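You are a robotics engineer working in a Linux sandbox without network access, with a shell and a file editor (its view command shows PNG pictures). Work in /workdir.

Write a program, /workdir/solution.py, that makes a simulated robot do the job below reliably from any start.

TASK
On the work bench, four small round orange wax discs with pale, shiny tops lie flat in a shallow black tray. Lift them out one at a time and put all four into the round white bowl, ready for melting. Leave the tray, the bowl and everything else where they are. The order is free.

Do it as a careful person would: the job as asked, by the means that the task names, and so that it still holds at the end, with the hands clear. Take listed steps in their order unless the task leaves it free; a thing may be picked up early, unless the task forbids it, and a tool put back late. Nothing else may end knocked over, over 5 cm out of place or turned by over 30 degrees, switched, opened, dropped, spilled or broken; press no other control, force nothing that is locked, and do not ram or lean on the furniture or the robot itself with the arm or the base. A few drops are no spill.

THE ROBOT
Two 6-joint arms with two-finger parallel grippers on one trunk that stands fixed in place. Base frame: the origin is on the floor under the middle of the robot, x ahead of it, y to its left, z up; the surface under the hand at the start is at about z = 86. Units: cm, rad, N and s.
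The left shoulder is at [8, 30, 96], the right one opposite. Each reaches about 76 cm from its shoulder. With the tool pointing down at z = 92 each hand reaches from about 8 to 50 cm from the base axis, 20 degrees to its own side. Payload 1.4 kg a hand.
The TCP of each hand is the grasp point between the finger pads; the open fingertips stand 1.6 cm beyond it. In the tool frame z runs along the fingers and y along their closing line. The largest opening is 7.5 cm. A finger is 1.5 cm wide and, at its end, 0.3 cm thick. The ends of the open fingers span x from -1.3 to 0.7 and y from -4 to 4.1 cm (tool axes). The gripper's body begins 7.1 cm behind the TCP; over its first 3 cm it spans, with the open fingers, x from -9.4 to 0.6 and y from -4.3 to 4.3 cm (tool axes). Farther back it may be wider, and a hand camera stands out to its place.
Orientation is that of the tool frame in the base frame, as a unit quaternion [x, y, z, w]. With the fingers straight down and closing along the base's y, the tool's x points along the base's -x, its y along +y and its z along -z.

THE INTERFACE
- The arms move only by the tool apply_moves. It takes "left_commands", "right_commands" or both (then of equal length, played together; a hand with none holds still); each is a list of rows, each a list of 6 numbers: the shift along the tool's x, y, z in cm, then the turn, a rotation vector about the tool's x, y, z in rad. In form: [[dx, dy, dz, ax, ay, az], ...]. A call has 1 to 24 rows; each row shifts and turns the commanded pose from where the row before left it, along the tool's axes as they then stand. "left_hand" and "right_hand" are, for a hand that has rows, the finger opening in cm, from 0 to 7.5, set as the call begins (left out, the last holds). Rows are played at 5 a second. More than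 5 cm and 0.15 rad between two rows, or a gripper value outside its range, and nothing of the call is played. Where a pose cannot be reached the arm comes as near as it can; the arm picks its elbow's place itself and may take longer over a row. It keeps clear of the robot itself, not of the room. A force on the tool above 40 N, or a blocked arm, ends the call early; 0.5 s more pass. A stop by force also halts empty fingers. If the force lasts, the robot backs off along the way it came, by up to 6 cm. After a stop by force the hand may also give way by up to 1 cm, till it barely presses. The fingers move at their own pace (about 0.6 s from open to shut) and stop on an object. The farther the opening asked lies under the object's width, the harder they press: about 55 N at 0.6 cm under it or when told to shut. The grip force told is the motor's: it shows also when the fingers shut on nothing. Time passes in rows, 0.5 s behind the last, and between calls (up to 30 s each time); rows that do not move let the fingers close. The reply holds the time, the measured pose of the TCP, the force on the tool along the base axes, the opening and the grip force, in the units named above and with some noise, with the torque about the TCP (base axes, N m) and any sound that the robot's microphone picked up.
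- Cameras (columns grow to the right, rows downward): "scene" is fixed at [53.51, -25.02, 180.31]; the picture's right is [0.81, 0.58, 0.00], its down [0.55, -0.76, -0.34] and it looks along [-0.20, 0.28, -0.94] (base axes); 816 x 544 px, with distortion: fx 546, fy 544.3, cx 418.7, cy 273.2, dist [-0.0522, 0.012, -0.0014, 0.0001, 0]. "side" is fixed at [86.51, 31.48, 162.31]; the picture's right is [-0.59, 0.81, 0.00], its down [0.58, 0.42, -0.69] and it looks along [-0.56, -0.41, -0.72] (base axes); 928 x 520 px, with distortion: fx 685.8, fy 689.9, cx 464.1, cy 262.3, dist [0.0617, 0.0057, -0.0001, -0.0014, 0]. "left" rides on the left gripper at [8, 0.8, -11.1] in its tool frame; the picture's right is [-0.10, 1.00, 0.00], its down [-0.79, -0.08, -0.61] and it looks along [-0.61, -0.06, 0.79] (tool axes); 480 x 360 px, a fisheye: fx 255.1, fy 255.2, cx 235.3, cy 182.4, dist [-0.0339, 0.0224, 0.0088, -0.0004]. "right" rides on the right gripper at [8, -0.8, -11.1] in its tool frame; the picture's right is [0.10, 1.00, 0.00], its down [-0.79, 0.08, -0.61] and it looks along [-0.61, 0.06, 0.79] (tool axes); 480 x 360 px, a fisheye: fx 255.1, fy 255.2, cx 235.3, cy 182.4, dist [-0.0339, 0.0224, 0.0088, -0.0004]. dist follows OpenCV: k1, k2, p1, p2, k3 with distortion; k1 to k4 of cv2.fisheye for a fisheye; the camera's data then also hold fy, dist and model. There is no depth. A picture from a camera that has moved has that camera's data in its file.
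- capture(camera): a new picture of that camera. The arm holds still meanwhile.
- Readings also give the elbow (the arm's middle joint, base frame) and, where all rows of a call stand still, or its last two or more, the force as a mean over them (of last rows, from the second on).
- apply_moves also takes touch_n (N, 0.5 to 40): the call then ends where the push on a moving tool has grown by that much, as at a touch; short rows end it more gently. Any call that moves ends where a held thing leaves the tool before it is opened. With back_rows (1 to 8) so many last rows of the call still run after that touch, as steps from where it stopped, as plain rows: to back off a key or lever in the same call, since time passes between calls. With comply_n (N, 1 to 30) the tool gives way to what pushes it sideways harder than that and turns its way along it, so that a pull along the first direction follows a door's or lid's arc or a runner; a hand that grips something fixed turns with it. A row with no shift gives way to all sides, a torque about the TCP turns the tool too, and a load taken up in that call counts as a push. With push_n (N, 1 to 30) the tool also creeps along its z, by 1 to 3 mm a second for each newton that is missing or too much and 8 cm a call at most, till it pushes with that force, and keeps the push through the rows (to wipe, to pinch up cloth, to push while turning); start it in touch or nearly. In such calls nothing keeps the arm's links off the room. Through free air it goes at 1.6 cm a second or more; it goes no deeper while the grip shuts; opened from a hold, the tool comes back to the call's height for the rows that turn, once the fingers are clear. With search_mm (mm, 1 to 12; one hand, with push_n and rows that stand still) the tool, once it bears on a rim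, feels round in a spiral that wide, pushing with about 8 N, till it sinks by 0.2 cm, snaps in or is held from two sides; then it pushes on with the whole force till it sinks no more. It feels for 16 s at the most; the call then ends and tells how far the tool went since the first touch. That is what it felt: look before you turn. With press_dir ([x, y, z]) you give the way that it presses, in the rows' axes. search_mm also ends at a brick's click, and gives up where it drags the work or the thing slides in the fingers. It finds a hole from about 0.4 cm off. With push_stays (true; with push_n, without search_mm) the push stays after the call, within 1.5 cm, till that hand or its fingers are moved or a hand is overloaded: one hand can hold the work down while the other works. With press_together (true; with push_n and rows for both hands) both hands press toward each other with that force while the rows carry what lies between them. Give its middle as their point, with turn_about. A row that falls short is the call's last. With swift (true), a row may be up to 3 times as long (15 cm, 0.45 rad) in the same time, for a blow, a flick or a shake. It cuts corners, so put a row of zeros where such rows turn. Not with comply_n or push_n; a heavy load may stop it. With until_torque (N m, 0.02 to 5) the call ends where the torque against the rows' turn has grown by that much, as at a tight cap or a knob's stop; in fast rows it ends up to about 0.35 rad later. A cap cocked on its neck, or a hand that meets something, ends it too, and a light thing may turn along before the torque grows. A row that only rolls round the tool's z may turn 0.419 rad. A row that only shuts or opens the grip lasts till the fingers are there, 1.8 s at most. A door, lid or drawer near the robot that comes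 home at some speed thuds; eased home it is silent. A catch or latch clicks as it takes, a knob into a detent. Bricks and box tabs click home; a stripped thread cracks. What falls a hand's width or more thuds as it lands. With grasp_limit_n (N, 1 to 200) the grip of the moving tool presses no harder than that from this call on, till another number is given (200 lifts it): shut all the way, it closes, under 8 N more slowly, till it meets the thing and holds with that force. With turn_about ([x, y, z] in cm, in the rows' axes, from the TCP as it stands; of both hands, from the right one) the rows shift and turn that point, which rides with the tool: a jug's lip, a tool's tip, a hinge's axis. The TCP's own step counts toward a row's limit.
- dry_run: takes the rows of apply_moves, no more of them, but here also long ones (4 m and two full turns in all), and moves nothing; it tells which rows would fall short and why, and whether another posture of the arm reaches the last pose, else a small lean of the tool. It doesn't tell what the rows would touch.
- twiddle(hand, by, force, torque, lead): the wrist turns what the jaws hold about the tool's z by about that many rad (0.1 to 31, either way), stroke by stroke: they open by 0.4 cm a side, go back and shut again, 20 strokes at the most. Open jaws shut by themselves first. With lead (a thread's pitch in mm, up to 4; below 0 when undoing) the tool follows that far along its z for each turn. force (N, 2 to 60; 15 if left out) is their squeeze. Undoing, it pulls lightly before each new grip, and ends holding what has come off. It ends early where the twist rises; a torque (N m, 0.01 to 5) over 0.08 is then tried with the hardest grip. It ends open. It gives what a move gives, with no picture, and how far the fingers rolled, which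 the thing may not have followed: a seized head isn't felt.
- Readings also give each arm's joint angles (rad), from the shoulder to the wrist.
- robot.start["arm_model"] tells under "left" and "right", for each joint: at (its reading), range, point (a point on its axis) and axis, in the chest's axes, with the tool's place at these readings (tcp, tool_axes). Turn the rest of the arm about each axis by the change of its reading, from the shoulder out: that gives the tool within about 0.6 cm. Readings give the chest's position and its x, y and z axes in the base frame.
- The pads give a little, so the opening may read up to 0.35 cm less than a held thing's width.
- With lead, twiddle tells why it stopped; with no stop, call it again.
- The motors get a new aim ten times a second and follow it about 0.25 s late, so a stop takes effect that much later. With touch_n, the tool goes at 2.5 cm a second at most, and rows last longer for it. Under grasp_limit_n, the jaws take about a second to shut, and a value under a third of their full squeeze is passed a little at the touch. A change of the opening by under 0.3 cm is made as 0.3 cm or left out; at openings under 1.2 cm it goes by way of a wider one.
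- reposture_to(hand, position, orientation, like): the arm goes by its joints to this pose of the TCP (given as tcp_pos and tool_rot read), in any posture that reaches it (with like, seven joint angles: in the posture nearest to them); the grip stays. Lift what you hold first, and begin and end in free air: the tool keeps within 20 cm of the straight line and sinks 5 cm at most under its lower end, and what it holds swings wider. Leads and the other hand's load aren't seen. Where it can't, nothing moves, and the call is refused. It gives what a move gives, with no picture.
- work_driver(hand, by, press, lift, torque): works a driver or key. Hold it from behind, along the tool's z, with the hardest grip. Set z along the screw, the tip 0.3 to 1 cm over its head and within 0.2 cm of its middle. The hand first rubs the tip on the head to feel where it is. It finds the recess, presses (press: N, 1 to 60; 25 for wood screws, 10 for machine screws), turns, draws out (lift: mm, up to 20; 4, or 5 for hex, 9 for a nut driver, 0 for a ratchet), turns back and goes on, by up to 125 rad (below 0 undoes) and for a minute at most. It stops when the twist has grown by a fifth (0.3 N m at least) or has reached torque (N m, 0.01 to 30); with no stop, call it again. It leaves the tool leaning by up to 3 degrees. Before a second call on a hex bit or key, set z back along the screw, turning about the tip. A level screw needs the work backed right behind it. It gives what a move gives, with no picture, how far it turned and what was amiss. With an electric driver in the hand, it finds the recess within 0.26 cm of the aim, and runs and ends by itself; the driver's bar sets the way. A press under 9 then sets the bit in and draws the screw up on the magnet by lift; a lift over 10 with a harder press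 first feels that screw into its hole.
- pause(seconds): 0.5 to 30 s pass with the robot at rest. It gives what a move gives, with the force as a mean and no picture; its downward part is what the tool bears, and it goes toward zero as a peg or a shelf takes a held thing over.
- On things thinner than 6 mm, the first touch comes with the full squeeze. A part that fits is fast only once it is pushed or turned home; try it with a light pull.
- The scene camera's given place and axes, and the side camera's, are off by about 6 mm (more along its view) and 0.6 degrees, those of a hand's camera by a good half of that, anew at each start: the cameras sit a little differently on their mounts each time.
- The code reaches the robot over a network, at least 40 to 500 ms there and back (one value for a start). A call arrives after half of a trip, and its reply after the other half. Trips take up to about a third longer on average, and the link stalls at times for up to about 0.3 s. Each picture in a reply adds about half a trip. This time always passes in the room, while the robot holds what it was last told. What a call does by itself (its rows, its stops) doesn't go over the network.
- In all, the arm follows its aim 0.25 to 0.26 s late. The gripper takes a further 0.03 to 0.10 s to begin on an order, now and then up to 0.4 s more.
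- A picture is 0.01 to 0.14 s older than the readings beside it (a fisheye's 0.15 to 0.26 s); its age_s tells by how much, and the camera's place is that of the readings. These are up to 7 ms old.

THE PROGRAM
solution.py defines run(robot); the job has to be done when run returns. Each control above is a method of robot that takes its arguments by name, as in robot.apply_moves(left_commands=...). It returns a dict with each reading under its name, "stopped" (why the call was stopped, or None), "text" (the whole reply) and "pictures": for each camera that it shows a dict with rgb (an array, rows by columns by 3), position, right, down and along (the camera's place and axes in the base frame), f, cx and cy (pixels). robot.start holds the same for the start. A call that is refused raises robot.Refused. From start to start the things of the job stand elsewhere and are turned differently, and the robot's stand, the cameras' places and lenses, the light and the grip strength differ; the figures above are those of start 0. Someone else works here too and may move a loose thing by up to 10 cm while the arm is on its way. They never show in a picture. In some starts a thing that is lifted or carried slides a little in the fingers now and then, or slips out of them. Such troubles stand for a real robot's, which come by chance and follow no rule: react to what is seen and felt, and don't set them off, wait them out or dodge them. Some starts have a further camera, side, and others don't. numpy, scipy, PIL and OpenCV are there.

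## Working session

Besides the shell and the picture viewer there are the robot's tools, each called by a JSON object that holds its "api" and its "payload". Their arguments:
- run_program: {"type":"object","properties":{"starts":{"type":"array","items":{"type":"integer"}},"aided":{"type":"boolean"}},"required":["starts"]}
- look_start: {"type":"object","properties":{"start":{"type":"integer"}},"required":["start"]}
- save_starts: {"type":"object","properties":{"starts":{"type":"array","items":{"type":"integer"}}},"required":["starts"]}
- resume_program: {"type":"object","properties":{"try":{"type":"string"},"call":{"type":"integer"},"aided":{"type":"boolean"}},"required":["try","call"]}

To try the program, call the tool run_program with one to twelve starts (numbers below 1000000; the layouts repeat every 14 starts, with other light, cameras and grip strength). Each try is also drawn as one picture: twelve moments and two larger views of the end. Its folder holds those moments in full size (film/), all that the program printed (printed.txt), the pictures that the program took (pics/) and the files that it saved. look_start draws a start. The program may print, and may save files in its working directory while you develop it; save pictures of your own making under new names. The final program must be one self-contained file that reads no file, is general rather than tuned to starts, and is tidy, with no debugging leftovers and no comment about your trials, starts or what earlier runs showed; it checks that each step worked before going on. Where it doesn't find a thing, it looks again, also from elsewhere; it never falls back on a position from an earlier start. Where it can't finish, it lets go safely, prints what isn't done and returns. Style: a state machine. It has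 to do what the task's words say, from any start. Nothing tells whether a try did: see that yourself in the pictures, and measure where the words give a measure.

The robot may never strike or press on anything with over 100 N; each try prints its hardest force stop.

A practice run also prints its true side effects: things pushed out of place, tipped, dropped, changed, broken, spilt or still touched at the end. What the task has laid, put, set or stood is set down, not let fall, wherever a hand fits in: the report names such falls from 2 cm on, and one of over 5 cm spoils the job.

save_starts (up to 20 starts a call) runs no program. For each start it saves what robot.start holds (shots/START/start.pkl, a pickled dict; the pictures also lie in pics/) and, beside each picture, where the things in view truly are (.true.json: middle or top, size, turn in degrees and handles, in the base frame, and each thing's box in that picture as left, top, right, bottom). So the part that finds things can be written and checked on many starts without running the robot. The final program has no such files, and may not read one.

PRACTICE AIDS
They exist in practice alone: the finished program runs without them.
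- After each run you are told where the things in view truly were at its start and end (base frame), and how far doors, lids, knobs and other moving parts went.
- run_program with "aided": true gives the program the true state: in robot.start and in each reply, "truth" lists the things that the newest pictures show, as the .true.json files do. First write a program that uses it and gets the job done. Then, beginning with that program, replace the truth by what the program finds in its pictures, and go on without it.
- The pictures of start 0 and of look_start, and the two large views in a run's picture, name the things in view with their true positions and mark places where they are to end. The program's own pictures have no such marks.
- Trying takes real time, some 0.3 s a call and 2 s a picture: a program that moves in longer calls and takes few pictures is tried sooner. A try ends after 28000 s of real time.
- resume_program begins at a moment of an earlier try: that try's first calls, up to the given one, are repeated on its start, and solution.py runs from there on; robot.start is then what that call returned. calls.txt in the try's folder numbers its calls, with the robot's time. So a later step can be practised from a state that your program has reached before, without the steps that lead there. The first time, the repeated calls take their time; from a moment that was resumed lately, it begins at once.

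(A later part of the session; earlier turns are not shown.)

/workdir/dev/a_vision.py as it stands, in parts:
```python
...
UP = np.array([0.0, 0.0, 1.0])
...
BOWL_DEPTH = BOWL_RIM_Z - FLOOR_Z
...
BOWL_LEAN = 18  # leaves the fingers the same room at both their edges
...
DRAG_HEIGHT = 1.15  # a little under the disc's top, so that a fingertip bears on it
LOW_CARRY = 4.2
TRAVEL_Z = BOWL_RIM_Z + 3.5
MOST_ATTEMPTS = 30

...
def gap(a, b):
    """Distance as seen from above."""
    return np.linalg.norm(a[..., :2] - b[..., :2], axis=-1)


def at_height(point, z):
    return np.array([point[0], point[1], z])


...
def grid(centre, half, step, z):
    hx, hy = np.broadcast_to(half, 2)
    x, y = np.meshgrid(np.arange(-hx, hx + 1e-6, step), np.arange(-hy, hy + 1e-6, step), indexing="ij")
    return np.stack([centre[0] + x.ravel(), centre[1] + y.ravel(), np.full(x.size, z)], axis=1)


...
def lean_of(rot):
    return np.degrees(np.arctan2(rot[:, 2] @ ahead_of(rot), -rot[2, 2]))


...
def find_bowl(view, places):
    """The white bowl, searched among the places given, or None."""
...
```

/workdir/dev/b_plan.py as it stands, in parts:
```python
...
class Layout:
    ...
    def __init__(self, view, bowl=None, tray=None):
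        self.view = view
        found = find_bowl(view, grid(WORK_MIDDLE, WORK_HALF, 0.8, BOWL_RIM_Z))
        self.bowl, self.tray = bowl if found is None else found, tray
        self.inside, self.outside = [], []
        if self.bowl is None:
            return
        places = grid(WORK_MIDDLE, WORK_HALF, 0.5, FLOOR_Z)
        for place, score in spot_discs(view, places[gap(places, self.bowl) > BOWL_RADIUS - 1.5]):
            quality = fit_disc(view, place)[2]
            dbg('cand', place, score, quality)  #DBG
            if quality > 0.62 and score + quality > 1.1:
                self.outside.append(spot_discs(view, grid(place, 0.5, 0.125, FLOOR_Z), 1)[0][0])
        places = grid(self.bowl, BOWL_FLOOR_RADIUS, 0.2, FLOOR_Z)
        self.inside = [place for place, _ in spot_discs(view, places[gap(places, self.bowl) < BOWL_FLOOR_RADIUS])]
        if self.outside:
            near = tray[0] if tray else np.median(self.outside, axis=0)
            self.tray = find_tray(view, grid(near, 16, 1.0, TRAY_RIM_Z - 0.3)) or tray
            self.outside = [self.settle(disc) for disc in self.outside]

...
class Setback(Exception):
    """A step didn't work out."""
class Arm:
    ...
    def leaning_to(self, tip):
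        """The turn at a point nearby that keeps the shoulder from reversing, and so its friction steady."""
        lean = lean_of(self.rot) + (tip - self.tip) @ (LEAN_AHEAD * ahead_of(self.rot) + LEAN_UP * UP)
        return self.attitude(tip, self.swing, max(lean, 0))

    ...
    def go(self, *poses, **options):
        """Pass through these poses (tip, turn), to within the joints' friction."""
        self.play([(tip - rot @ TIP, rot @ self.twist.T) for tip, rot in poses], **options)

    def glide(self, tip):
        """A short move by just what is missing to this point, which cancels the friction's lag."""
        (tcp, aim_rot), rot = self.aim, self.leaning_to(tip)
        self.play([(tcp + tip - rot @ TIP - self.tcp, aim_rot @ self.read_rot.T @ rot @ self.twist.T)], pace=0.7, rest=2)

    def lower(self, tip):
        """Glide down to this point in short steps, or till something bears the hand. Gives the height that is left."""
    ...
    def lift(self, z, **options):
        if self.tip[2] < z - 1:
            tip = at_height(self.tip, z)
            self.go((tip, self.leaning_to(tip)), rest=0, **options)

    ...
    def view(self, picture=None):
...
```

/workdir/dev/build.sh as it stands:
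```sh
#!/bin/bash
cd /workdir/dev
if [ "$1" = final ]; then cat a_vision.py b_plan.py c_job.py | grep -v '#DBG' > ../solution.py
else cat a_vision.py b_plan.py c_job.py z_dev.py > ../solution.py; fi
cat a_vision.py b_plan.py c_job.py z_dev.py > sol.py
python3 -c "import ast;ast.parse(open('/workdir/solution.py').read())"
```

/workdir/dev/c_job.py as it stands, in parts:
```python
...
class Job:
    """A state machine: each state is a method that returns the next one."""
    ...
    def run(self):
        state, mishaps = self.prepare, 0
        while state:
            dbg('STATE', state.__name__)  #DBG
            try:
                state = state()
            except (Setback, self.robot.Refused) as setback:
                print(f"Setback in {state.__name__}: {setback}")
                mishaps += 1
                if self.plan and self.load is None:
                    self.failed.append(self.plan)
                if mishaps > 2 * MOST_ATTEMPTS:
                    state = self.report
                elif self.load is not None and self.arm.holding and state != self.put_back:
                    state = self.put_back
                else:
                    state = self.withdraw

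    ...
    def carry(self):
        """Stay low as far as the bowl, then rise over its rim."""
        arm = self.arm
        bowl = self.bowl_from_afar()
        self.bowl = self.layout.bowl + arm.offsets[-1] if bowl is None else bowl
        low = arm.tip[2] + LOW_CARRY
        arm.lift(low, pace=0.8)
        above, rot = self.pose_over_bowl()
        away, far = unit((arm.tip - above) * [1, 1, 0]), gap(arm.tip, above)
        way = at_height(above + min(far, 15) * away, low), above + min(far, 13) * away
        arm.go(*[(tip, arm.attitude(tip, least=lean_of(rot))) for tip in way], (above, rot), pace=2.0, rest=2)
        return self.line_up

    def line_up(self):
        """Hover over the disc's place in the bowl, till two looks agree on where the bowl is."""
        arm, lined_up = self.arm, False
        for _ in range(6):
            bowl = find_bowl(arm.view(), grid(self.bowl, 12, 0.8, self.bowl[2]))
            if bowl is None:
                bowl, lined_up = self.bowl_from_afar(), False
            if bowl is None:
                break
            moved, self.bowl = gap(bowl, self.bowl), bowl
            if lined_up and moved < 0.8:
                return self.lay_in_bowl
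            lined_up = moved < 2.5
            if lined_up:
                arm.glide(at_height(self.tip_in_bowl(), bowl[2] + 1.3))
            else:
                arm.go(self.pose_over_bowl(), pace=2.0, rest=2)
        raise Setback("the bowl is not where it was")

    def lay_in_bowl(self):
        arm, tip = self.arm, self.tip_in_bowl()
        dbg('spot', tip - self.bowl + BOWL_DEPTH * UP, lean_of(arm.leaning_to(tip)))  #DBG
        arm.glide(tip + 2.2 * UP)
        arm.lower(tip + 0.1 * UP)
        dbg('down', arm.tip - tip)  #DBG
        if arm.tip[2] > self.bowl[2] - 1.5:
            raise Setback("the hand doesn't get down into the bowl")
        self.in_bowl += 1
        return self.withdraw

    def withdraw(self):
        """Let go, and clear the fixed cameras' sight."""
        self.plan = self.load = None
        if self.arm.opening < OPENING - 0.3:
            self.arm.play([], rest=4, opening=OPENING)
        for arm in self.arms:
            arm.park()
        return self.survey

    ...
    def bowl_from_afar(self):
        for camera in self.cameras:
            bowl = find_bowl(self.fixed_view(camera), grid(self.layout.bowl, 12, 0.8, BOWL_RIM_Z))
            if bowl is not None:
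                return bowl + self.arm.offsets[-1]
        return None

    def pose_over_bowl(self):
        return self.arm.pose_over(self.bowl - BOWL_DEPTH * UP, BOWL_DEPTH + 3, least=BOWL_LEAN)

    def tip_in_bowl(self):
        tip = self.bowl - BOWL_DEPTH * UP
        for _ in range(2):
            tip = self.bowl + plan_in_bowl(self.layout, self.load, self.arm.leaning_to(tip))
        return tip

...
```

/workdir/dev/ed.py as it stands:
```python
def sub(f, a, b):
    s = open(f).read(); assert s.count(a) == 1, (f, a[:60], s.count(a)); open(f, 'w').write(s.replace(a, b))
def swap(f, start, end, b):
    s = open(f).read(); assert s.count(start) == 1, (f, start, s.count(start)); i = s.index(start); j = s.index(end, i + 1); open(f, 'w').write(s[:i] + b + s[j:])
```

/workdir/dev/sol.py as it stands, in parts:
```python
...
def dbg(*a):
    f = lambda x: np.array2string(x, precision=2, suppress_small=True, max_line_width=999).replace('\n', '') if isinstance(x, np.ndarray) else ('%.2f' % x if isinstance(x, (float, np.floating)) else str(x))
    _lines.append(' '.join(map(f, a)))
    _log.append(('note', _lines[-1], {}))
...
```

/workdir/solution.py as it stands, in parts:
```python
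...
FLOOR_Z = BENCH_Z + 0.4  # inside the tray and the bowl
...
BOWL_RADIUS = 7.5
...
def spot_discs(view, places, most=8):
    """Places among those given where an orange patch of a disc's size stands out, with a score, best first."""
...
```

```bash
cd /workdir/dev && python3 t_sum2.py 022_start42 022_start46 022_start49; n=$(grep -n "held thing" ../runs/022_start49/trace.txt | cut -d: -f1); sed -n "$((n-24)),$((n+6))p" ../runs/022_start49/trace.txt | cut -c1-200
```

```text
== 022_start42

25 r [50.0,-12.2,87.2] b23.6 9.0 0 room 4.1 lean 8 >T dz-0.0 | l7 w3.70 dz-0.0
79 l [49.0,-8.4,87.2] b19.7 33.0 0 room 4.0 lean 8 dz-0.1 | l28 w3.66 BOWL dz0.2
148 r [56.2,-12.3,87.2] b25.2 21.0 0 room 5.3 lean 8 >T dz0.0 | l21 w3.66 LOST
198 l [50.7,-8.6,87.2] b20.1 31.0 0 room 4.2 lean 8 dz0.0 | l31 w3.70 BOWL dz0.2
264 r [50.4,-22.5,87.2] b33.9 8.0 0 room 4.1 lean 8 >T dz-0.0 | l5 w3.66 dz0.2
318 l [49.5,-8.6,87.2] b19.9 29.0 0 room 3.7 lean 8
344 r [48.5,-14.8,87.2] b26.0 8.0 0 room 3.0 lean 8 >T dz-0.0 | l6 w3.70 dz-0.0
398 l [49.7,-10.4,87.2] b21.8 37.0 0 room 4.1 lean 8 dz0.0 | l33 w3.70 BOWL dz0.0
461 r [56.6,-22.5,87.2] b35.0 17.0 0 room 5.2 lean 8 >T dz0.1 | l14 w3.66 dz0.2
513 l [51.7,-8.3,87.2] b20.0 32.0 0 room 4.2 lean 8 dz-0.0 | l32 w3.70 BOWL dz0.1
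== 022_start46

22 l [46.0,-7.0,87.2] b25.9 21.0 0 room 4.0 lean 8 dz0.0 | l23 w3.68 BOWL dz0.0
84 l [52.1,-7.0,87.2] b25.7 29.0 0 room 5.2 lean 8 dz0.0 | l33 w3.68 LOST
132 l  16.3 -15 room 2.6 lean 8 shove [3.0 1.8 0. ] q.84 q.77 q.71 dz-0.1
181 l [53.4,6.6,86.8]t180 b12.6 32.0 45 room 4.6 lean 8 q.78 dz0.1 | l23 w3.68 BOWL dz0.2
260 r [46.1,-16.9,87.2] b35.7 8.0 0 room 4.0 lean 8 >T dz-0.0 | l8 w3.70 dz0.2
312 l [45.2,-3.3,87.2] b22.3 10.0 0 room 4.1 lean 8 dz0.0 | l16 w3.70 BOWL dz0.1
372 r [52.3,-17.0,87.2] b35.7 12.0 0 room 5.2 lean 8 >T dz0.0 | l11 w3.70 dz0.1
421 l [45.4,-3.0,87.2] b22.0 14.0 0 room 4.0 lean 8 dz-0.0 | l17 w3.68 BOWL dz-0.0
== 022_start49

25 r [50.0,-7.4,87.2] b30.2 11.0 0 room 4.1 lean 8 >T dz-0.1 | l16 w3.68 dz-0.1
82 l [49.0,-3.2,87.2] b26.0 23.0 0 room 3.9 lean 8 dz-0.0 | l21 w3.66 BOWL dz0.0
146 r [56.1,-7.4,87.2] b32.0 26.0 0 room 5.1 lean 8 >T dz0.0 | l26 w3.68 dz0.0
199 l [49.3,-3.3,87.2] b28.2 19.0 0 room 4.0 lean 8 dz-0.1 | l22 w3.66 BOWL dz0.2
263 r [50.1,-17.4,87.2] b42.1 8.0 0 room 4.1 lean 8 >T dz-0.1 | l7 w3.68 dz0.2
315 l [48.8,-3.8,87.2] b28.8 20.0 0 room 3.7 lean 8 dz-0.1 | l21 w3.68 BOWL LOST
374 r [56.3,-17.5,87.2] b42.0 18.0 0 room 5.1 lean 8 >T dz0.0 | l19 w3.68 dz0.2
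426 l [49.7,-3.3,87.2] b28.0 20.0 0 room 3.8 lean 8 dz-0.0 | l22 w3.68 BOWL dz0.1
spots [0.88]
fit 0 [48.41 -5.17 87.61] [0.25 0.09] 0.95
disc [48.41 -5.17 87.61] d [ 0.01 -0.02 -0.05] axis [0.25 0.09] q 0.95
STATE grip
mv l 215.10 tip [48.12 -4.87 87.85] lag [ 0.05 -0.02  0.73] tilt 21.37 w 4.56 0.00 F [-1.9  1.6 -0.1]  
mv l 216.30 tip [48.13 -4.86 87.59] lag [0.1  0.01 0.71] tilt 21.06 w 4.56 0.10 F [-4.   2.9  0.5]  
stop arrived -0.02 0 0.71
mv l 217.40 tip [48.12 -4.89 87.56] lag [0.14 0.01 1.16] tilt 21.09 w 4.56 0.00 F [ 1.3 -0.8  3.2]  
down [ 0.05 -0.   -0.05]
mv l 221.00 tip [48.1  -4.93 87.56] lag [ 0.12 -0.03  1.16] tilt 21.17 w 3.68 13.40 F [-3.4  2.2  2.1]  
GRIP left tilt 21.17 rel [0.39 0.02 0.05] roll -0.13 w 3.68
STATE carry
   truth make[53.4,-12.5,87.0]y89 wash[54.0,24.5,89.1] wax [48.7,-3.9,87.2] wax [55.9,24.1,87.2] wax [56.3,-17.5,87.2] wax [51.8,25.6,87.2]
bowl [53.21 23.76 92.02] 1.00
mv l 223.30 tip [48.07 -4.9  90.7 ] lag [-0.    0.01 -1.06] tilt 22.90 w 3.68 13.00 F [-0.9  1.8 -2.2]  
mv l 227.70 tip [53.62 23.05 95.79] lag [-0.1   0.07 -0.43] tilt 23.28 w 3.68 13.10 F [2.4 0.9 0.7]  
STATE line_up
   truth wash[54.0,24.5,89.1] wax [53.9,23.1,95.8]t3 wax [55.9,24.1,87.2] wax [56.3,-17.5,87.2] wax [51.8,25.6,87.2]
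bowl [53.96 24.37 92.91] 0.87
mv l 229.50 tip [52.5  22.8  95.27] lag [0.16 0.24 0.63] tilt 20.82 w 3.68 13.30 F [-0.3 -0.4  0.6]  
   truth wash[54.0,24.5,89.1] wax [52.9,23.0,95.4]t1 wax [55.9,24.1,87.2] wax [56.3,-17.5,87.2] wax [51.8,25.6,87.2]
bowl [53.91 24.18 92.75] 0.85
STATE lay_in_bowl
spot [-1.78 -1.74  1.65] 15.48
mv l 232.20 tip [52.08 22.32 90.73] lag [0.11 0.12 0.45] tilt 16.73 w 2.26 0.00 F [0.6 0.3 0.4]  stopped in row 9 (left hand): the held thing left the tool; the commanded pose is now the measured one
STATE withdraw
mv l 233.80 tip [52.08 22.37 90.76] lag [0.   0.05 0.03] tilt 16.73 w 4.56 0.10 F [-0.5  0.2 -0.5]  
mv l 235.30 tip [51.96 22.46 94.79] lag [-0.09  0.09 -0.81] tilt 19.07 w 4.56 0.10 F [ 0.2  0.1 -2.6]  
mv l 237.90 tip [30.5  40.21 97.84] lag [0.49 0.21 0.24] tilt 15.06 w 4.56 0.00 F [2.2 1.  2.5]  
STATE survey
   truth make[53.4,-12.5,87.0]y89 wash[54.0,24.4,89.1] wax [53.1,22.1,87.2] wax [56.2,24.4,87.2] wax [56.3,-17.5,87.2] wax [52.2,25.8,87.2]
```

```bash
cd /workdir/dev && n=$(grep -n "held thing" ../runs/022_start46/trace.txt | cut -d: -f1); sed -n "$((n-8)),$((n+6))p" ../runs/022_start46/trace.txt | cut -c1-200; n=$(grep -n "held thing" ../runs/022_start42/trace.txt | cut -d: -f1); sed -n "$((n-6)),$((n+6))p" ../runs/022_start42/trace.txt | cut -c1-200
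```

```text
mv l 70.80 tip [51.84 -7.5  87.1 ] lag [0.26 0.08 1.17] tilt 32.96 w 4.56 0.20 F [-0.7  1.4  1.8]  
down [ 0.1  -0.06  0.02]
mv l 74.70 tip [51.82 -7.59 87.08] lag [0.24 0.   1.15] tilt 33.14 w 3.68 12.50 F [-3.6  2.4  1.2]  
GRIP left tilt 33.14 rel [0.15 0.06 0.  ] roll -0.04 w 3.68
STATE carry
   truth make[49.2,-11.9,87.0]y89 wash[49.6,18.6,89.1] wax [46.1,-16.9,87.2] wax [51.6,18.0,87.2] wax [52.1,-16.9,87.2] wax [52.1,-7.1,87.2]
bowl [48.91 19.42 92.  ] 1.00
mv l 77.10 tip [51.73 -7.56 90.14] lag [-0.06  0.02 -1.14] tilt 35.10 w 3.68 12.40 F [11.7 -9.  -0.3]  
mv l 81.60 tip [49.83 13.65 94.97] lag [ 0.46 -3.76 -0.71] tilt 23.68 w 0.48 0.10 F [-1.7  0.7 -0.5]  stopped in row 14 (left hand): the held thing left the tool; the commanded pose is now the measure
STATE withdraw
mv l 83.80 tip [49.84 13.67 94.99] lag [0.01 0.02 0.02] tilt 23.68 w 4.56 0.00 F [ 0.  -0.8  0.1]  
mv l 86.70 tip [30.26 40.17 97.46] lag [ 0.26  0.16 -0.14] tilt 15.07 w 4.56 0.00 F [2.9 0.3 1.2]  
STATE survey
   truth
bowl [48.87 19.43 92.01] 0.92
mv r 112.20 tip [ 55.75 -12.23  86.47] lag [-0.01  0.19  1.52] tilt 20.78 w 4.59 0.00 F [3.1 1.2 4.9]  
down [-0.02  0.04  0.04]
mv r 115.90 tip [ 55.77 -12.08  86.45] lag [0.01 0.33 1.5 ] tilt 20.92 w 3.66 15.00 F [-6.  -2.3  1.9]  
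GRIP right tilt 20.92 rel [ 0.38 -0.18 -0.02] roll 0.19 w 3.66
STATE relay
mv r 118.20 tip [ 55.65 -11.99  90.18] lag [-0.09  0.1  -0.76] tilt 23.05 w 3.66 14.20 F [11.8  3.9  1.8]  
mv r 121.40 tip [49.98 -8.59 90.82] lag [ 0.1  -0.13 -0.13] tilt 15.51 w 0.43 0.10 F [10.1  3.5  3.3]  stopped in row 5 (right hand): the held thing left the tool; the commanded pose is now the measur
STATE withdraw
mv r 124.40 tip [49.95 -8.72 90.6 ] lag [-0.03 -0.12 -0.22] tilt 15.26 w 4.55 0.10 F [ 0.   0.3 -0.3]  
mv r 125.90 tip [49.81 -8.78 94.51] lag [-0.1  -0.05 -1.09] tilt 17.29 w 4.55 0.00 F [ 0.2  0.5 -1.8]  
mv r 129.10 tip [ 30.07 -40.08  97.73] lag [ 0.06 -0.08  0.13] tilt 15.44 w 4.55 0.20 F [3.4 0.  2.1]  
STATE survey
   truth make[53.3,-17.5,87.0]y89 wash[47.1,11.2,89.1] wax [50.2,-22.4,87.2] wax [49.0,10.1,87.2] wax [56.2,-22.4,87.2] wax [50.7,-8.6,87.2]
```

```bash
cd /workdir/dev && python3 - <<'E'
from ed import *
swap('c_job.py','    def line_up(self):','    def withdraw(self):','''    def line_up(self):
        """Once the bowl is seen under the hand, sink into it and look again, till two looks agree."""
        arm, lined_up = self.arm, False
        for _ in range(6):
            seen = find_bowl(arm.view(), grid(self.bowl, 12, 0.8, self.bowl[2]))
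            moved = np.inf if seen is None else gap(seen, self.bowl)
            if moved > 2.5:
                arm.lift(self.bowl[2] + OVER_RIM)
            bowl = self.bowl_from_afar() if seen is None else seen
            if bowl is None:
                break
            self.bowl = bowl
            if lined_up and moved < 0.8:
                return self.lay_in_bowl
            lined_up = moved < 2.5
            if lined_up:
                arm.glide(at_height(self.tip_in_bowl(), bowl[2] - UNDER_RIM), pace=1.4)
            else:
                arm.go(self.pose_over_bowl(), pace=2.0)
        raise Setback("the bowl is not where it was")

    def lay_in_bowl(self):
        arm, tip = self.arm, self.tip_in_bowl()
        dbg('spot', tip - self.bowl + BOWL_DEPTH * UP, lean_of(arm.leaning_to(tip)), 'from', arm.tip - tip)  #DBG
        arm.glide(at_height(tip, min(tip[2] + 1.8, arm.tip[2])))
        arm.lower(tip + 0.1 * UP)
        dbg('down', arm.tip - tip)  #DBG
        if arm.tip[2] > self.bowl[2] - 1.5:
            raise Setback("the hand doesn't get down into the bowl")
        self.in_bowl += 1
        return self.withdraw

''')
sub('c_job.py','(above, rot), pace=2.0, rest=2)','(above, rot), pace=2.0, rest=0)')
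sub('c_job.py','BOWL_DEPTH + 3, least=BOWL_LEAN','BOWL_DEPTH + OVER_RIM, least=BOWL_LEAN')
sub('a_vision.py','LOW_CARRY = 4.2\n','LOW_CARRY = 4.2\nOVER_RIM, UNDER_RIM = 3.0, 2.3  # where the hand stops to look at the bowl\n')
sub('b_plan.py','def glide(self, tip):','def glide(self, tip, pace=0.7):')
sub('b_plan.py','pace=0.7, rest=2)','pace=pace, rest=2)')
E
./build.sh
```

```text
(no output)
```

{"api": "run_program", "payload": {"starts": [41], "aided": true}}

```text
start 41: the program ran to its end; ended at 187 s after 117 calls; force stops 0; side effects: none; picture: runs/023_start41/film.png
truly, at the start (base frame, cm): wax disc middle [41.0, -12.0, 87.2], turned 90.0 degrees; washing bowl middle [45.5, 21.3, 89.1], turned -82.0 degrees; wax disc middle [41.0, -2.0, 87.2], turned 90.0 degrees; wax disc middle [47.0, -12.0, 87.2], turned 90.0 degrees; wax disc middle [47.0, -2.0, 87.2], turned 90.0 degrees; tablet drawer middle [52.5, -38.6, 72.8], slid to 0.0 (shut 0.0, open 33.0); makeup tray middle [44.0, -7.0, 87.0], turned 90.0 degrees; pill crusher middle [67.0, -35.5, 88.1], turned 0.0 degrees; cleaning cloth middle [45.7, 53.2, 86.3], its own corners [[55.0, 46.6, 86.3], [52.2, 62.1, 86.3], [36.7, 59.6, 86.3], [39.5, 44.1, 86.4]], 100% lying open; pill crusher lever middle [67.0, -31.7, 95.6], turned to -75.0 degrees (shut -75.0, open 0.0); comb middle [60.0, 32.0, 86.2], turned -94.0 degrees; tablet middle [64.2, -47.3, 86.7], turned -90.0 degrees; saline bottle middle [68.0, -19.0, 91.4], turned -90.0 degrees; saline bottle cap middle [68.0, -19.0, 96.3], turned -90.0 degrees; tablet middle [64.2, -50.5, 86.7], turned -90.0 degrees; tablet middle [67.8, -47.3, 86.7], turned -90.0 degrees
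truly, at the end (base frame, cm): wax disc middle [43.5, 19.6, 88.0], turned 140.0 degrees; washing bowl middle [45.5, 21.4, 89.1], turned -82.0 degrees; wax disc middle [47.7, 20.8, 87.2], turned 122.0 degrees; wax disc middle [46.1, 24.0, 87.6], turned 129.0 degrees; wax disc middle [43.1, 22.2, 87.2], turned 116.0 degrees; cleaning cloth middle [45.7, 53.2, 86.3], its own corners [[55.0, 46.6, 86.3], [52.2, 62.1, 86.3], [36.7, 59.6, 86.3], [39.5, 44.1, 86.4]], 100% lying open; comb middle [60.0, 32.0, 86.2], turned -94.0 degrees; tablet drawer middle [52.5, -38.6, 72.8], slid to 0.0 (shut 0.0, open 33.0); water jug middle [63.0, 51.0, 92.3], turned 90.0 degrees; tablet middle [64.2, -47.3, 86.7], turned -90.0 degrees; folded glasses middle [50.0, 71.0, 88.1], turned -100.0 degrees; tablet middle [64.2, -50.5, 86.7], turned -90.0 degrees; makeup tray middle [44.4, -6.7, 87.0], turned 89.0 degrees; pill crusher lever middle [67.0, -31.7, 95.6], turned to -75.0 degrees (shut -75.0, open 0.0); battery drawer middle [52.5, 56.2, 72.8], slid to 0.0 (shut 0.0, open 33.0); second monday morning lid middle [41.1, -74.6, 88.1], turned to -0.0 degrees (shut 0.0, open 115.0)
truly, parts that move: tablet drawer slides from 0 (shut) to 330 (open) mm: 0 at the start, 0 to 0 on the way, 0 at the end; pill crusher lever turns from -75 (shut) to 0 (open) degrees: -75 at the start, -75 to -75 on the way, -75 at the end; battery drawer slides from 0 (shut) to 330 (open) mm: 0 at the start, 0 to 0 on the way, 0 at the end; second monday morning lid turns from 0 (shut) to 115 (open) degrees: -0 at the start, -0 to -0 on the way, -0 at the end; battery tester slider slides from 0 (shut) to 14 (open) mm: -0 at the start, -0 to -0 on the way, -0 at the end; dental drawer slides from 0 (shut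) to 330 (open) mm: 0 at the start, 0 to 0 on the way, 0 at the end
Setback in approach: the disc is not where it was
Done: all discs are in the bowl.
attempts 5
```

```bash
cd /workdir/dev && cat > t_bowl.py <<'E'
import sys,re
for r in sys.argv[1:]:
    L=[l.rstrip() for l in open(f'../runs/{r}/trace.txt')]; on=False
    for i,l in enumerate(L):
        if l=='STATE line_up': on=True; print('--',i,L[i-1][:62])
        elif l=='STATE withdraw': on=False
        elif on and not l.startswith('STATE'):
            if 'truth' in l:
                z=[float(x.split(',')[2]) for x in re.findall(r'wax \[([^\]]*)\]',l)]
                print('  truth top z',max(z) if z else None,re.findall(r'wash\[[^\]]*\]',l))
            else: print(' ',l[:80])
E
python3 t_bowl.py 023_start41; python3 t_sum2.py 023_start41
```

```text
-- 55 mv l 34.60 tip [45.5  21.36 95.04] lag [-0.08 -0.15 -0.32] til
  truth top z 96.0 ['wash[45.5,21.3,89.1]']
  bowl [45.4  21.31 91.96] 0.83
  mv l 37.00 tip [47.53 20.89 90.5 ] lag [-0.   -0.09  0.51] tilt 25.54 w 3.65 13.
  truth top z 91.6 ['wash[45.5,21.3,89.1]']
  bowl [45.47 21.29 91.96] 0.86
  spot [ 2.04 -0.48  0.28] 22.73 from [0.03 0.08 3.96]
  mv l 39.20 tip [47.64 20.81 88.47] lag [ 0.13 -0.1   0.64] tilt 24.24 w 3.65 13.
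  mv l 40.60 tip [47.49 20.84 87.7 ] lag [ 0.11 -0.07  0.57] tilt 23.65 w 3.65 12.
  mv l 41.90 tip [47.49 20.81 87.  ] lag [ 0.11 -0.06  0.57] tilt 23.07 w 3.65 13.
  mv l 43.10 tip [47.47 20.84 86.64] lag [ 0.07 -0.03  0.57] tilt 22.94 w 3.65 12.
  down [-0.03  0.03  0.1 ]
-- 117 mv l 75.50 tip [45.65 21.32 95.12] lag [ 0.05 -0.12 -0.27] til
  truth top z 96.0 ['wash[45.5,21.3,89.1]']
  bowl [45.47 21.45 91.97] 0.81
  mv l 77.80 tip [42.81 22.07 90.41] lag [ 0.19 -0.19  0.48] tilt 13.64 w 3.67 14.
  truth top z 91.2 ['wash[45.5,21.3,89.1]']
  bowl [45.46 21.57 92.01] 0.77
  spot [-2.85  0.7   0.29] 10.42 from [ 0.19 -0.2   3.81]
  mv l 79.80 tip [42.49 22.31 88.34] lag [ 0.08 -0.16  0.42] tilt 11.33 w 3.67 14.
  mv l 81.20 tip [42.7  22.33 87.8 ] lag [ 0.15 -0.1   0.58] tilt 11.44 w 3.67 15.
  mv l 82.50 tip [42.63 22.33 87.05] lag [ 0.17 -0.04  0.52] tilt 10.64 w 3.67 15.
  mv l 83.70 tip [42.62 22.29 86.72] lag [ 0.17 -0.02  0.54] tilt 10.64 w 3.67 14.
  down [0.01 0.02 0.12]
-- 179 mv l 117.80 tip [45.42 21.24 95.19] lag [ 0.01 -0.05 -0.27] ti
  truth top z 95.9 ['wash[45.5,21.3,89.1]']
  bowl [45.51 21.44 91.96] 0.83
  mv l 120.10 tip [43.85 20.14 90.44] lag [0.16 0.25 0.52] tilt 17.60 w 3.58 8.90 
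  truth top z 91.1 ['wash[45.5,21.3,89.1]']
  bowl [45.38 21.31 91.99] 0.82
  spot [-1.84 -1.59  1.52] 15.27 from [0.32 0.42 2.63]
  mv l 121.90 tip [43.5  19.66 89.63] lag [0.14 0.19 0.53] tilt 16.43 w 3.58 9.70 
  mv l 123.30 tip [43.49 19.67 88.86] lag [0.1  0.13 0.46] tilt 15.73 w 3.58 9.40 
  mv l 124.70 tip [43.6  19.7  88.31] lag [0.16 0.1  0.61] tilt 15.84 w 3.58 8.60 
  mv l 125.80 tip [43.61 19.68 88.29] lag [0.23 0.06 0.99] tilt 15.84 w 3.58 9.10 
  mv l 127.00 tip [43.67 19.71 88.28] lag [0.36 0.05 1.35] tilt 15.84 w 3.58 8.30 
  stop arrived 0.36 0.88 1.35
  mv l 128.00 tip [43.46 19.76 88.33] lag [0.16 0.1  0.7 ] tilt 15.26 w 3.58 9.20 
  down [-0.07  0.04  0.51]
-- 267 mv l 172.80 tip [45.6  21.13 95.17] lag [ 0.2  -0.12 -0.28] ti
  truth top z 96.1 ['wash[45.5,21.3,89.1]']
  bowl [45.49 21.45 91.96] 0.83
  mv l 175.20 tip [45.42 23.71 90.49] lag [ 0.06 -0.13  0.55] tilt 19.16 w 3.69 14
  truth top z 91.4 ['wash[45.5,21.3,89.1]']
  bowl [45.56 21.46 91.93] 0.82
  spot [0.04 2.26 1.6 ] 17.72 from [-0.18 -0.01  2.66]
  mv l 176.90 tip [45.75 23.75 89.72] lag [ 0.2  -0.08  0.64] tilt 19.41 w 3.69 15
  mv l 178.30 tip [45.47 23.76 88.66] lag [ 0.09 -0.02  0.29] tilt 18.03 w 3.69 14
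  mv l 179.60 tip [45.74 23.7  88.4 ] lag [ 0.22 -0.03  0.73] tilt 18.27 w 3.69 15
  mv l 180.80 tip [45.56 23.73 87.75] lag [ 0.18 -0.01  0.55] tilt 17.55 w 3.69 14
  down [-0.04  0.01 -0.08]
== 023_start41

23 l [41.0,-2.0,87.2] b23.7 8.0 0 room 4.0 lean 8 dz-0.0 | l9 w3.65 BOWL dz0.1
85 l [47.2,-1.9,87.2] b23.3 16.0 0 room 5.1 lean 8 dz-0.1 | l19 w3.67 BOWL dz0.1
147 l [41.2,-11.8,87.2] b33.4 23.0 0 room 4.0 lean 8 dz-0.0 | l25 w3.58 BOWL dz0.5
211 r [47.2,-11.8,87.2] b33.1 8.0 0 room 5.1 lean 8 >T q.00
235 l [39.6,-11.0,87.2] b32.8 19.0 0 room 3.6 lean 8 dz-0.0 | l20 w3.69 BOWL dz-0.1
```

```bash
cd /workdir/dev && sed -n 96,132p ../runs/022_start46/trace.txt | cut -c1-170 | grep -v "^cand"; python3 - <<'E'
from ed import *
sub('c_job.py','except (Setback, self.robot.Refused) as setback:','except (Setback, self.robot.Refused, ValueError) as setback:  # ValueError: a fit broke down')
E
cat > x_blind.py <<'E'


# practice scenario: no fixed cameras, and the bowl is missed once while a disc is held
_init = Job.__init__
def _blind_init(self, robot):
    _init(self, robot); self.cameras = []
Job.__init__ = _blind_init
_line_up = Job.line_up
_once = [1]
def line_up(self):
    if _once[0]:
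        _once[0] = 0
        raise Setback('practice: no bowl')
    return _line_up(self)
Job.line_up = line_up
E
./build.sh; cat x_blind.py >> ../solution.py
```

```text
fit 0 [51.98 -7.7  87.06] [ 0.13 -0.07] 0.98
disc [51.98 -7.7  87.06] d [ 0.01  0.   -0.  ] axis [ 0.13 -0.07] q 0.98
mv l 65.20 tip [51.69 -7.57 88.87] lag [0.25 0.21 0.78] tilt 34.39 w 4.56 0.20 F [0.4 1.1 0.4]  
mv l 66.60 tip [51.69 -7.57 87.97] lag [0.17 0.17 0.57] tilt 33.98 w 4.56 0.00 F [-4.5  4.2 -1.2]  
   truth make[49.2,-11.9,87.0]y89 wash[49.6,18.6,89.1] wax [46.1,-16.9,87.2] wax [51.6,18.0,87.2] wax [52.1,-16.9,87.2] wax [52.1,-7.0,87.2]
spots [0.81]
fit 0 [51.98 -7.64 87.09] [-0.25  0.06] 0.98
disc [51.98 -7.64 87.09] d [-0.01  0.07  0.03] axis [-0.25  0.06] q 0.98
STATE grip
mv l 68.40 tip [51.74 -7.46 87.29] lag [0.17 0.17 0.6 ] tilt 33.13 w 4.56 0.10 F [-2.9  3.4  0.8]  
mv l 69.60 tip [51.75 -7.48 87.14] lag [0.17 0.13 0.66] tilt 33.20 w 4.56 0.00 F [-2.9  3.3  0.7]  
stop arrived 0.06 0 0.66
mv l 70.80 tip [51.84 -7.5  87.1 ] lag [0.26 0.08 1.17] tilt 32.96 w 4.56 0.20 F [-0.7  1.4  1.8]  
down [ 0.1  -0.06  0.02]
mv l 74.70 tip [51.82 -7.59 87.08] lag [0.24 0.   1.15] tilt 33.14 w 3.68 12.50 F [-3.6  2.4  1.2]  
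GRIP left tilt 33.14 rel [0.15 0.06 0.  ] roll -0.04 w 3.68
STATE carry
   truth make[49.2,-11.9,87.0]y89 wash[49.6,18.6,89.1] wax [46.1,-16.9,87.2] wax [51.6,18.0,87.2] wax [52.1,-16.9,87.2] wax [52.1,-7.1,87.2]
bowl [48.91 19.42 92.  ] 1.00
mv l 77.10 tip [51.73 -7.56 90.14] lag [-0.06  0.02 -1.14] tilt 35.10 w 3.68 12.40 F [11.7 -9.  -0.3]  
mv l 81.60 tip [49.83 13.65 94.97] lag [ 0.46 -3.76 -0.71] tilt 23.68 w 0.48 0.10 F [-1.7  0.7 -0.5]  stopped in row 14 (left hand): the held thing left the tool; the com
STATE withdraw
mv l 83.80 tip [49.84 13.67 94.99] lag [0.01 0.02 0.02] tilt 23.68 w 4.56 0.00 F [ 0.  -0.8  0.1]  
mv l 86.70 tip [30.26 40.17 97.46] lag [ 0.26  0.16 -0.14] tilt 15.07 w 4.56 0.00 F [2.9 0.3 1.2]  
STATE survey
   truth
bowl [48.87 19.43 92.01] 0.92
scale 97.69
tray [ 48.65 -10.6   86.4 ] 89.91 1.00
survey [ 43.63  11.97 185.53] [48.87 19.43 92.01] out [[ 51.5  -15.5   86.4 ] [ 45.62 -15.5   86.4 ] [ 50.12   5.5   86.  ]] in [[50.72 18.68 86.4 ]]
STATE choose
costs 34.67 41.21 14.00
```

{"api": "run_program", "payload": {"starts": [40,41], "aided": true}}

```text
start 40: the program ran to its end; ended at 605 s after 298 calls; force stops 0; side effects: none; picture: runs/024_start40/film.png
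truly, at the start (base frame, cm): wax disc middle [55.0, -17.2, 87.2], turned 90.0 degrees; washing bowl middle [55.5, 21.0, 89.1], turned 155.0 degrees; wax disc middle [55.0, -7.2, 87.2], turned 90.0 degrees; wax disc middle [61.0, -17.2, 87.2], turned 90.0 degrees; wax disc middle [61.0, -7.2, 87.2], turned 90.0 degrees; makeup tray middle [58.0, -12.2, 87.0], turned 90.0 degrees; cleaning cloth middle [55.7, 53.2, 86.3], its own corners [[65.0, 46.6, 86.3], [62.2, 62.1, 86.3], [46.7, 59.6, 86.3], [49.5, 44.1, 86.4]], 100% lying open; tablet drawer middle [62.5, -38.6, 72.8], slid to 0.0 (shut 0.0, open 33.0); comb middle [74.0, 26.8, 86.2], turned -94.0 degrees; dental drawer middle [62.5, 8.5, 72.8], slid to 0.0 (shut 0.0, open 33.0); pill crusher middle [77.0, -35.5, 88.1], turned 0.0 degrees; battery drawer middle [62.5, 56.2, 72.8], slid to 0.0 (shut 0.0, open 33.0); pill crusher lever middle [77.0, -31.7, 95.6], turned to -75.0 degrees (shut -75.0, open 0.0); tablet middle [74.2, -47.3, 86.7], turned -90.0 degrees; saline bottle middle [78.0, -19.0, 91.4], turned -90.0 degrees; tablet middle [74.2, -50.5, 86.7], turned -90.0 degrees
truly, at the end (base frame, cm): wax disc middle [53.0, 22.2, 88.8], turned 128.0 degrees; washing bowl middle [55.5, 21.0, 89.1], turned 155.0 degrees; wax disc middle [57.9, 20.9, 87.2], turned 125.0 degrees; wax disc middle [58.0, 20.8, 88.8], turned 123.0 degrees; wax disc middle [53.6, 21.7, 87.2], turned 111.0 degrees; cleaning cloth middle [55.7, 53.2, 86.3], its own corners [[65.0, 46.6, 86.3], [62.2, 62.1, 86.3], [46.7, 59.6, 86.3], [49.5, 44.1, 86.4]], 100% lying open; second monday morning lid middle [51.1, -74.6, 88.1], turned to -0.0 degrees (shut 0.0, open 115.0); tablet drawer middle [62.5, -38.6, 72.8], slid to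 0.0 (shut 0.0, open 33.0); makeup tray middle [58.9, -12.6, 87.0], turned 89.0 degrees; folded glasses middle [60.0, 71.0, 88.1], turned -100.0 degrees; second tuesday morning lid middle [51.3, -77.4, 88.1], turned to -0.0 degrees (shut 0.0, open 115.0); battery drawer middle [62.5, 56.2, 72.8], slid to 0.0 (shut 0.0, open 33.0)
truly, parts that move: tablet drawer slides from 0 (shut) to 330 (open) mm: 0 at the start, 0 to 0 on the way, 0 at the end; dental drawer slides from 0 (shut) to 330 (open) mm: 0 at the start, 0 to 0 on the way, 0 at the end; battery drawer slides from 0 (shut) to 330 (open) mm: 0 at the start, 0 to 0 on the way, 0 at the end; pill crusher lever turns from -75 (shut) to 0 (open) degrees: -75 at the start, -75 to -75 on the way, -75 at the end; battery tester slider slides from 0 (shut) to 14 (open) mm: -0 at the start, -0 to -0 on the way, -0 at the end; second monday morning lid turns from 0 (shut) to 115 (open) degrees: -0 at the start, -0 to -0 on the way, -0 at the end; second tuesday morning lid turns from 0 (shut) to 115 (open) degrees: -0 at the start, -0 to -0 on the way, -0 at the end
Setback in line_up: practice: no bowl
Setback in approach: the disc is not where it was
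No hand fits in at the discs that are left.
Not done: 1 of the 4 discs are not known to be in the bowl.
attempts 11

start 41: the program ran to its end; ended at 332 s after 191 calls; force stops 0; side effects: none; picture: runs/024_start41/film.png
truly, at the start (base frame, cm): wax disc middle [41.0, -12.0, 87.2], turned 90.0 degrees; washing bowl middle [45.5, 21.3, 89.1], turned -82.0 degrees; wax disc middle [41.0, -2.0, 87.2], turned 90.0 degrees; wax disc middle [47.0, -12.0, 87.2], turned 90.0 degrees; wax disc middle [47.0, -2.0, 87.2], turned 90.0 degrees; tablet drawer middle [52.5, -38.6, 72.8], slid to 0.0 (shut 0.0, open 33.0); makeup tray middle [44.0, -7.0, 87.0], turned 90.0 degrees; pill crusher middle [67.0, -35.5, 88.1], turned 0.0 degrees; cleaning cloth middle [45.7, 53.2, 86.3], its own corners [[55.0, 46.6, 86.3], [52.2, 62.1, 86.3], [36.7, 59.6, 86.3], [39.5, 44.1, 86.4]], 100% lying open; pill crusher lever middle [67.0, -31.7, 95.6], turned to -75.0 degrees (shut -75.0, open 0.0); comb middle [60.0, 32.0, 86.2], turned -94.0 degrees; tablet middle [64.2, -47.3, 86.7], turned -90.0 degrees; saline bottle middle [68.0, -19.0, 91.4], turned -90.0 degrees; saline bottle cap middle [68.0, -19.0, 96.3], turned -90.0 degrees; tablet middle [64.2, -50.5, 86.7], turned -90.0 degrees; tablet middle [67.8, -47.3, 86.7], turned -90.0 degrees
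truly, at the end (base frame, cm): wax disc middle [45.7, 23.7, 87.2], turned 150.0 degrees; washing bowl middle [45.5, 21.3, 89.1], turned -82.0 degrees; wax disc middle [43.0, 21.0, 87.2], turned 123.0 degrees; wax disc middle [45.7, 18.9, 88.0], turned 133.0 degrees; wax disc middle [47.8, 20.5, 87.2], turned 116.0 degrees; cleaning cloth middle [45.7, 53.2, 86.3], its own corners [[55.0, 46.6, 86.3], [52.2, 62.1, 86.3], [36.7, 59.6, 86.3], [39.5, 44.1, 86.4]], 100% lying open; comb middle [60.0, 32.0, 86.2], turned -94.0 degrees; tablet drawer middle [52.5, -38.6, 72.8], slid to 0.0 (shut 0.0, open 33.0); water jug middle [63.0, 51.0, 92.3], turned 90.0 degrees; tablet middle [64.2, -47.3, 86.7], turned -90.0 degrees; makeup tray middle [44.4, -7.0, 87.0], turned 90.0 degrees; tablet middle [64.2, -50.5, 86.7], turned -90.0 degrees; pill crusher lever middle [67.0, -31.7, 95.6], turned to -75.0 degrees (shut -75.0, open 0.0); folded glasses middle [50.0, 71.0, 88.1], turned -100.0 degrees; second monday morning lid middle [41.1, -74.6, 88.1], turned to -0.0 degrees (shut 0.0, open 115.0); battery drawer middle [52.5, 56.2, 72.8], slid to 0.0 (shut 0.0, open 33.0)
truly, parts that move: tablet drawer slides from 0 (shut) to 330 (open) mm: 0 at the start, 0 to 0 on the way, 0 at the end; pill crusher lever turns from -75 (shut) to 0 (open) degrees: -75 at the start, -75 to -75 on the way, -75 at the end; battery drawer slides from 0 (shut) to 330 (open) mm: 0 at the start, 0 to 0 on the way, 0 at the end; second monday morning lid turns from 0 (shut) to 115 (open) degrees: -0 at the start, -0 to -0 on the way, -0 at the end; dental drawer slides from 0 (shut) to 330 (open) mm: 0 at the start, 0 to 0 on the way, 0 at the end; battery tester slider slides from 0 (shut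) to 14 (open) mm: -0 at the start, -0 to -0 on the way, -0 at the end
Setback in line_up: practice: no bowl
Setback in approach: the disc is not where it was
Done: all discs are in the bowl.
attempts 7
```

```bash
cd /workdir/dev && python3 t_sum2.py 024_start40; grep -n "^survey\|^choose" ../runs/024_start40/trace.txt | tail -8 | cut -c1-210; grep -n "^cand" ../runs/024_start40/trace.txt | tail -22 | cut -c1-80
```

```text
== 024_start40

26 r [55.0,-7.2,87.2] b28.2 22.0 0 room 5.3 lean 8 >T dz-0.1 | l23 w3.69 dz0.1
84 l [54.0,-3.5,87.2] b24.5 33.0 0 room 4.1 lean 8 dz-0.0 | l31 w3.69 dz0.2
142 l [54.1,-3.6,87.2] b24.6 30.0 0 room 4.0 lean 8 q.01
172 r [53.8,-10.4,87.2] b31.4 18.0 0 room 3.7 lean 8 >T dz-0.1 | l20 w3.67 dz0.2
229 l [54.3,-5.6,87.2] b26.6 32.0 0 room 4.1 lean 8 dz0.0 | l35 w3.67 BOWL dz0.2
293 r [61.3,-7.4,87.2] b29.0 35.0 0 room 5.2 lean 8 >T dz-0.0 | l36 w3.67 dz-0.1
349 l [56.1,-3.5,87.2] b24.5 34.0 0 room 4.0 lean 8 dz-0.0 | l36 w3.69 BOWL dz0.2
414 r [55.4,-17.3,87.2] b38.3 17.0 0 room 4.3 lean 8 >T dz-0.1 | l16 w3.67 dz0.2
467 l [55.7,-3.7,87.2] b24.7 34.0 0 room 3.9 lean 8 dz-0.0 | l34 w3.67 BOWL BLK dz1.3
531 r [61.6,-17.5,87.2] b39.0 29.0 0 room 5.3 lean 8 >T dz0.0 | l28 w3.65 dz0.0
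585 l [56.3,-4.0,87.2] b25.0 33.0 0 room 4.5 lean 8 dz0.0 | l37 w3.69 BOWL BLK dz1.7
654 l [58.0,20.8,88.8] b2.5 inf 0 room -1.7 lean 8
468:choose left [55.75 -4.62 86.4 ] 34.00 0 room 3.96 lean 8   
529:survey [ 33.37  24.1  112.5 ] [55.51 20.38 92.38] out [[ 61.   -18.38  86.4 ]] in [[57.96 20.43 86.4 ]]
532:choose right [ 61.   -18.38  86.4 ] 29.00 0 room 5.35 lean 8   [55.75 -5.   86.4 ]
584:survey [ 33.53  24.02 112.8 ] [55.43 20.37 92.39] out [[55.88 -4.62 86.4 ]] in []
586:choose left [55.88 -4.62 86.4 ] 33.00 0 room 4.55 lean 8   
645:survey [ 33.3   23.92 112.66] [55.58 20.31 92.46] out [] in [[59.63 19.96 86.4 ] [56.83 20.76 86.4 ]]
652:survey [ 34.57   9.75 111.54] [55.83 19.75 92.78] out [[61.5 20.5 86. ]] in [[55.28 22.   86.4 ] [59.28 19.8  86.4 ]]
655:choose left [61.5 20.5 86. ] inf 0 room -1.78 lean 8   
343:cand [ 55.  -18.5  86.4] 0.70 1.00
344:cand [73.   6.  86.4] 0.28 0.45
345:cand [ 62.5 -21.   86.4] 0.20 1.00
406:cand [ 61.5 -19.   86.4] 0.72 1.00
407:cand [ 55.5 -19.   86.4] 0.63 1.00
408:cand [72.5  5.5 86.4] 0.25 0.29
409:cand [ 63.  -21.5  86.4] 0.21 1.00
460:cand [55.5 -4.5 86.4] 0.90 1.00
461:cand [ 61.5 -19.   86.4] 0.72 1.00
462:cand [73.5  5.5 86.4] 0.24 0.50
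463:cand [ 63.5 -21.   86.4] 0.21 1.00
525:cand [ 61.  -18.5  86.4] 0.73 1.00
526:cand [73.5  6.5 86.4] 0.23 0.55
579:cand [56.  -4.5 86.4] 0.92 1.00
580:cand [71.5  6.  86.4] 0.24 0.29
581:cand [74.   7.5 86.4] 0.20 0.37
642:cand [73.   6.  86.4] 0.25 0.49
643:cand [40.  41.5 86.4] 0.24 0.21
644:cand [62.  19.5 86.4] 0.24 0.70
647:cand [ 73.5 -13.5  86.4] 0.44 0.57
648:cand [62.  20.5 86.4] 0.29 0.82
649:cand [74.5  5.5 86.4] 0.22 0.48
```

```bash
cd /workdir/dev && python3 - <<'E'
from ed import *
sub('b_plan.py','''        for place, score in spot_discs(view, places[gap(places, self.bowl) > BOWL_RADIUS - 1.5]):
''','''        at_rim = places + (view.origin - places) * BOWL_DEPTH / (view.origin[2] - FLOOR_Z)  # on their sight lines
        beside_bowl = np.minimum(gap(places, self.bowl), gap(at_rim, self.bowl)) > BOWL_RADIUS - 1.5
        for place, score in spot_discs(view, places[beside_bowl]):
''')
E
./build.sh; cat x_walls.py >> ../solution.py; python3 t_det.py 0 40 2>&1 | tail -5 | cut -c1-200
```

```text
(16, 'scene', 4, 4, True, 0, np.float64(0.25), (0.69, 0.91), ((0.26, 0.57), [74.0, -10.0]))
(27, 'side', 2, 4, True, 0, np.float64(0.2), (0.92, 0.95), ((0.22, 0.39), [60.0, 7.0]))
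(32, 'side', 4, 4, True, 0, np.float64(0.56), (1.07, 0.96), ((0.27, 0.56), [69.0, -10.0]))
scene 40 rel err [0.16  0.251 0.28 ] worst good [(0.69, 0.91), (0.8, 0.88), (0.82, 0.93)]
side 40 rel err [0.185 0.311 0.56 ] worst good [(0.76, 0.92), (0.96, 0.73), (0.74, 0.95)]
```

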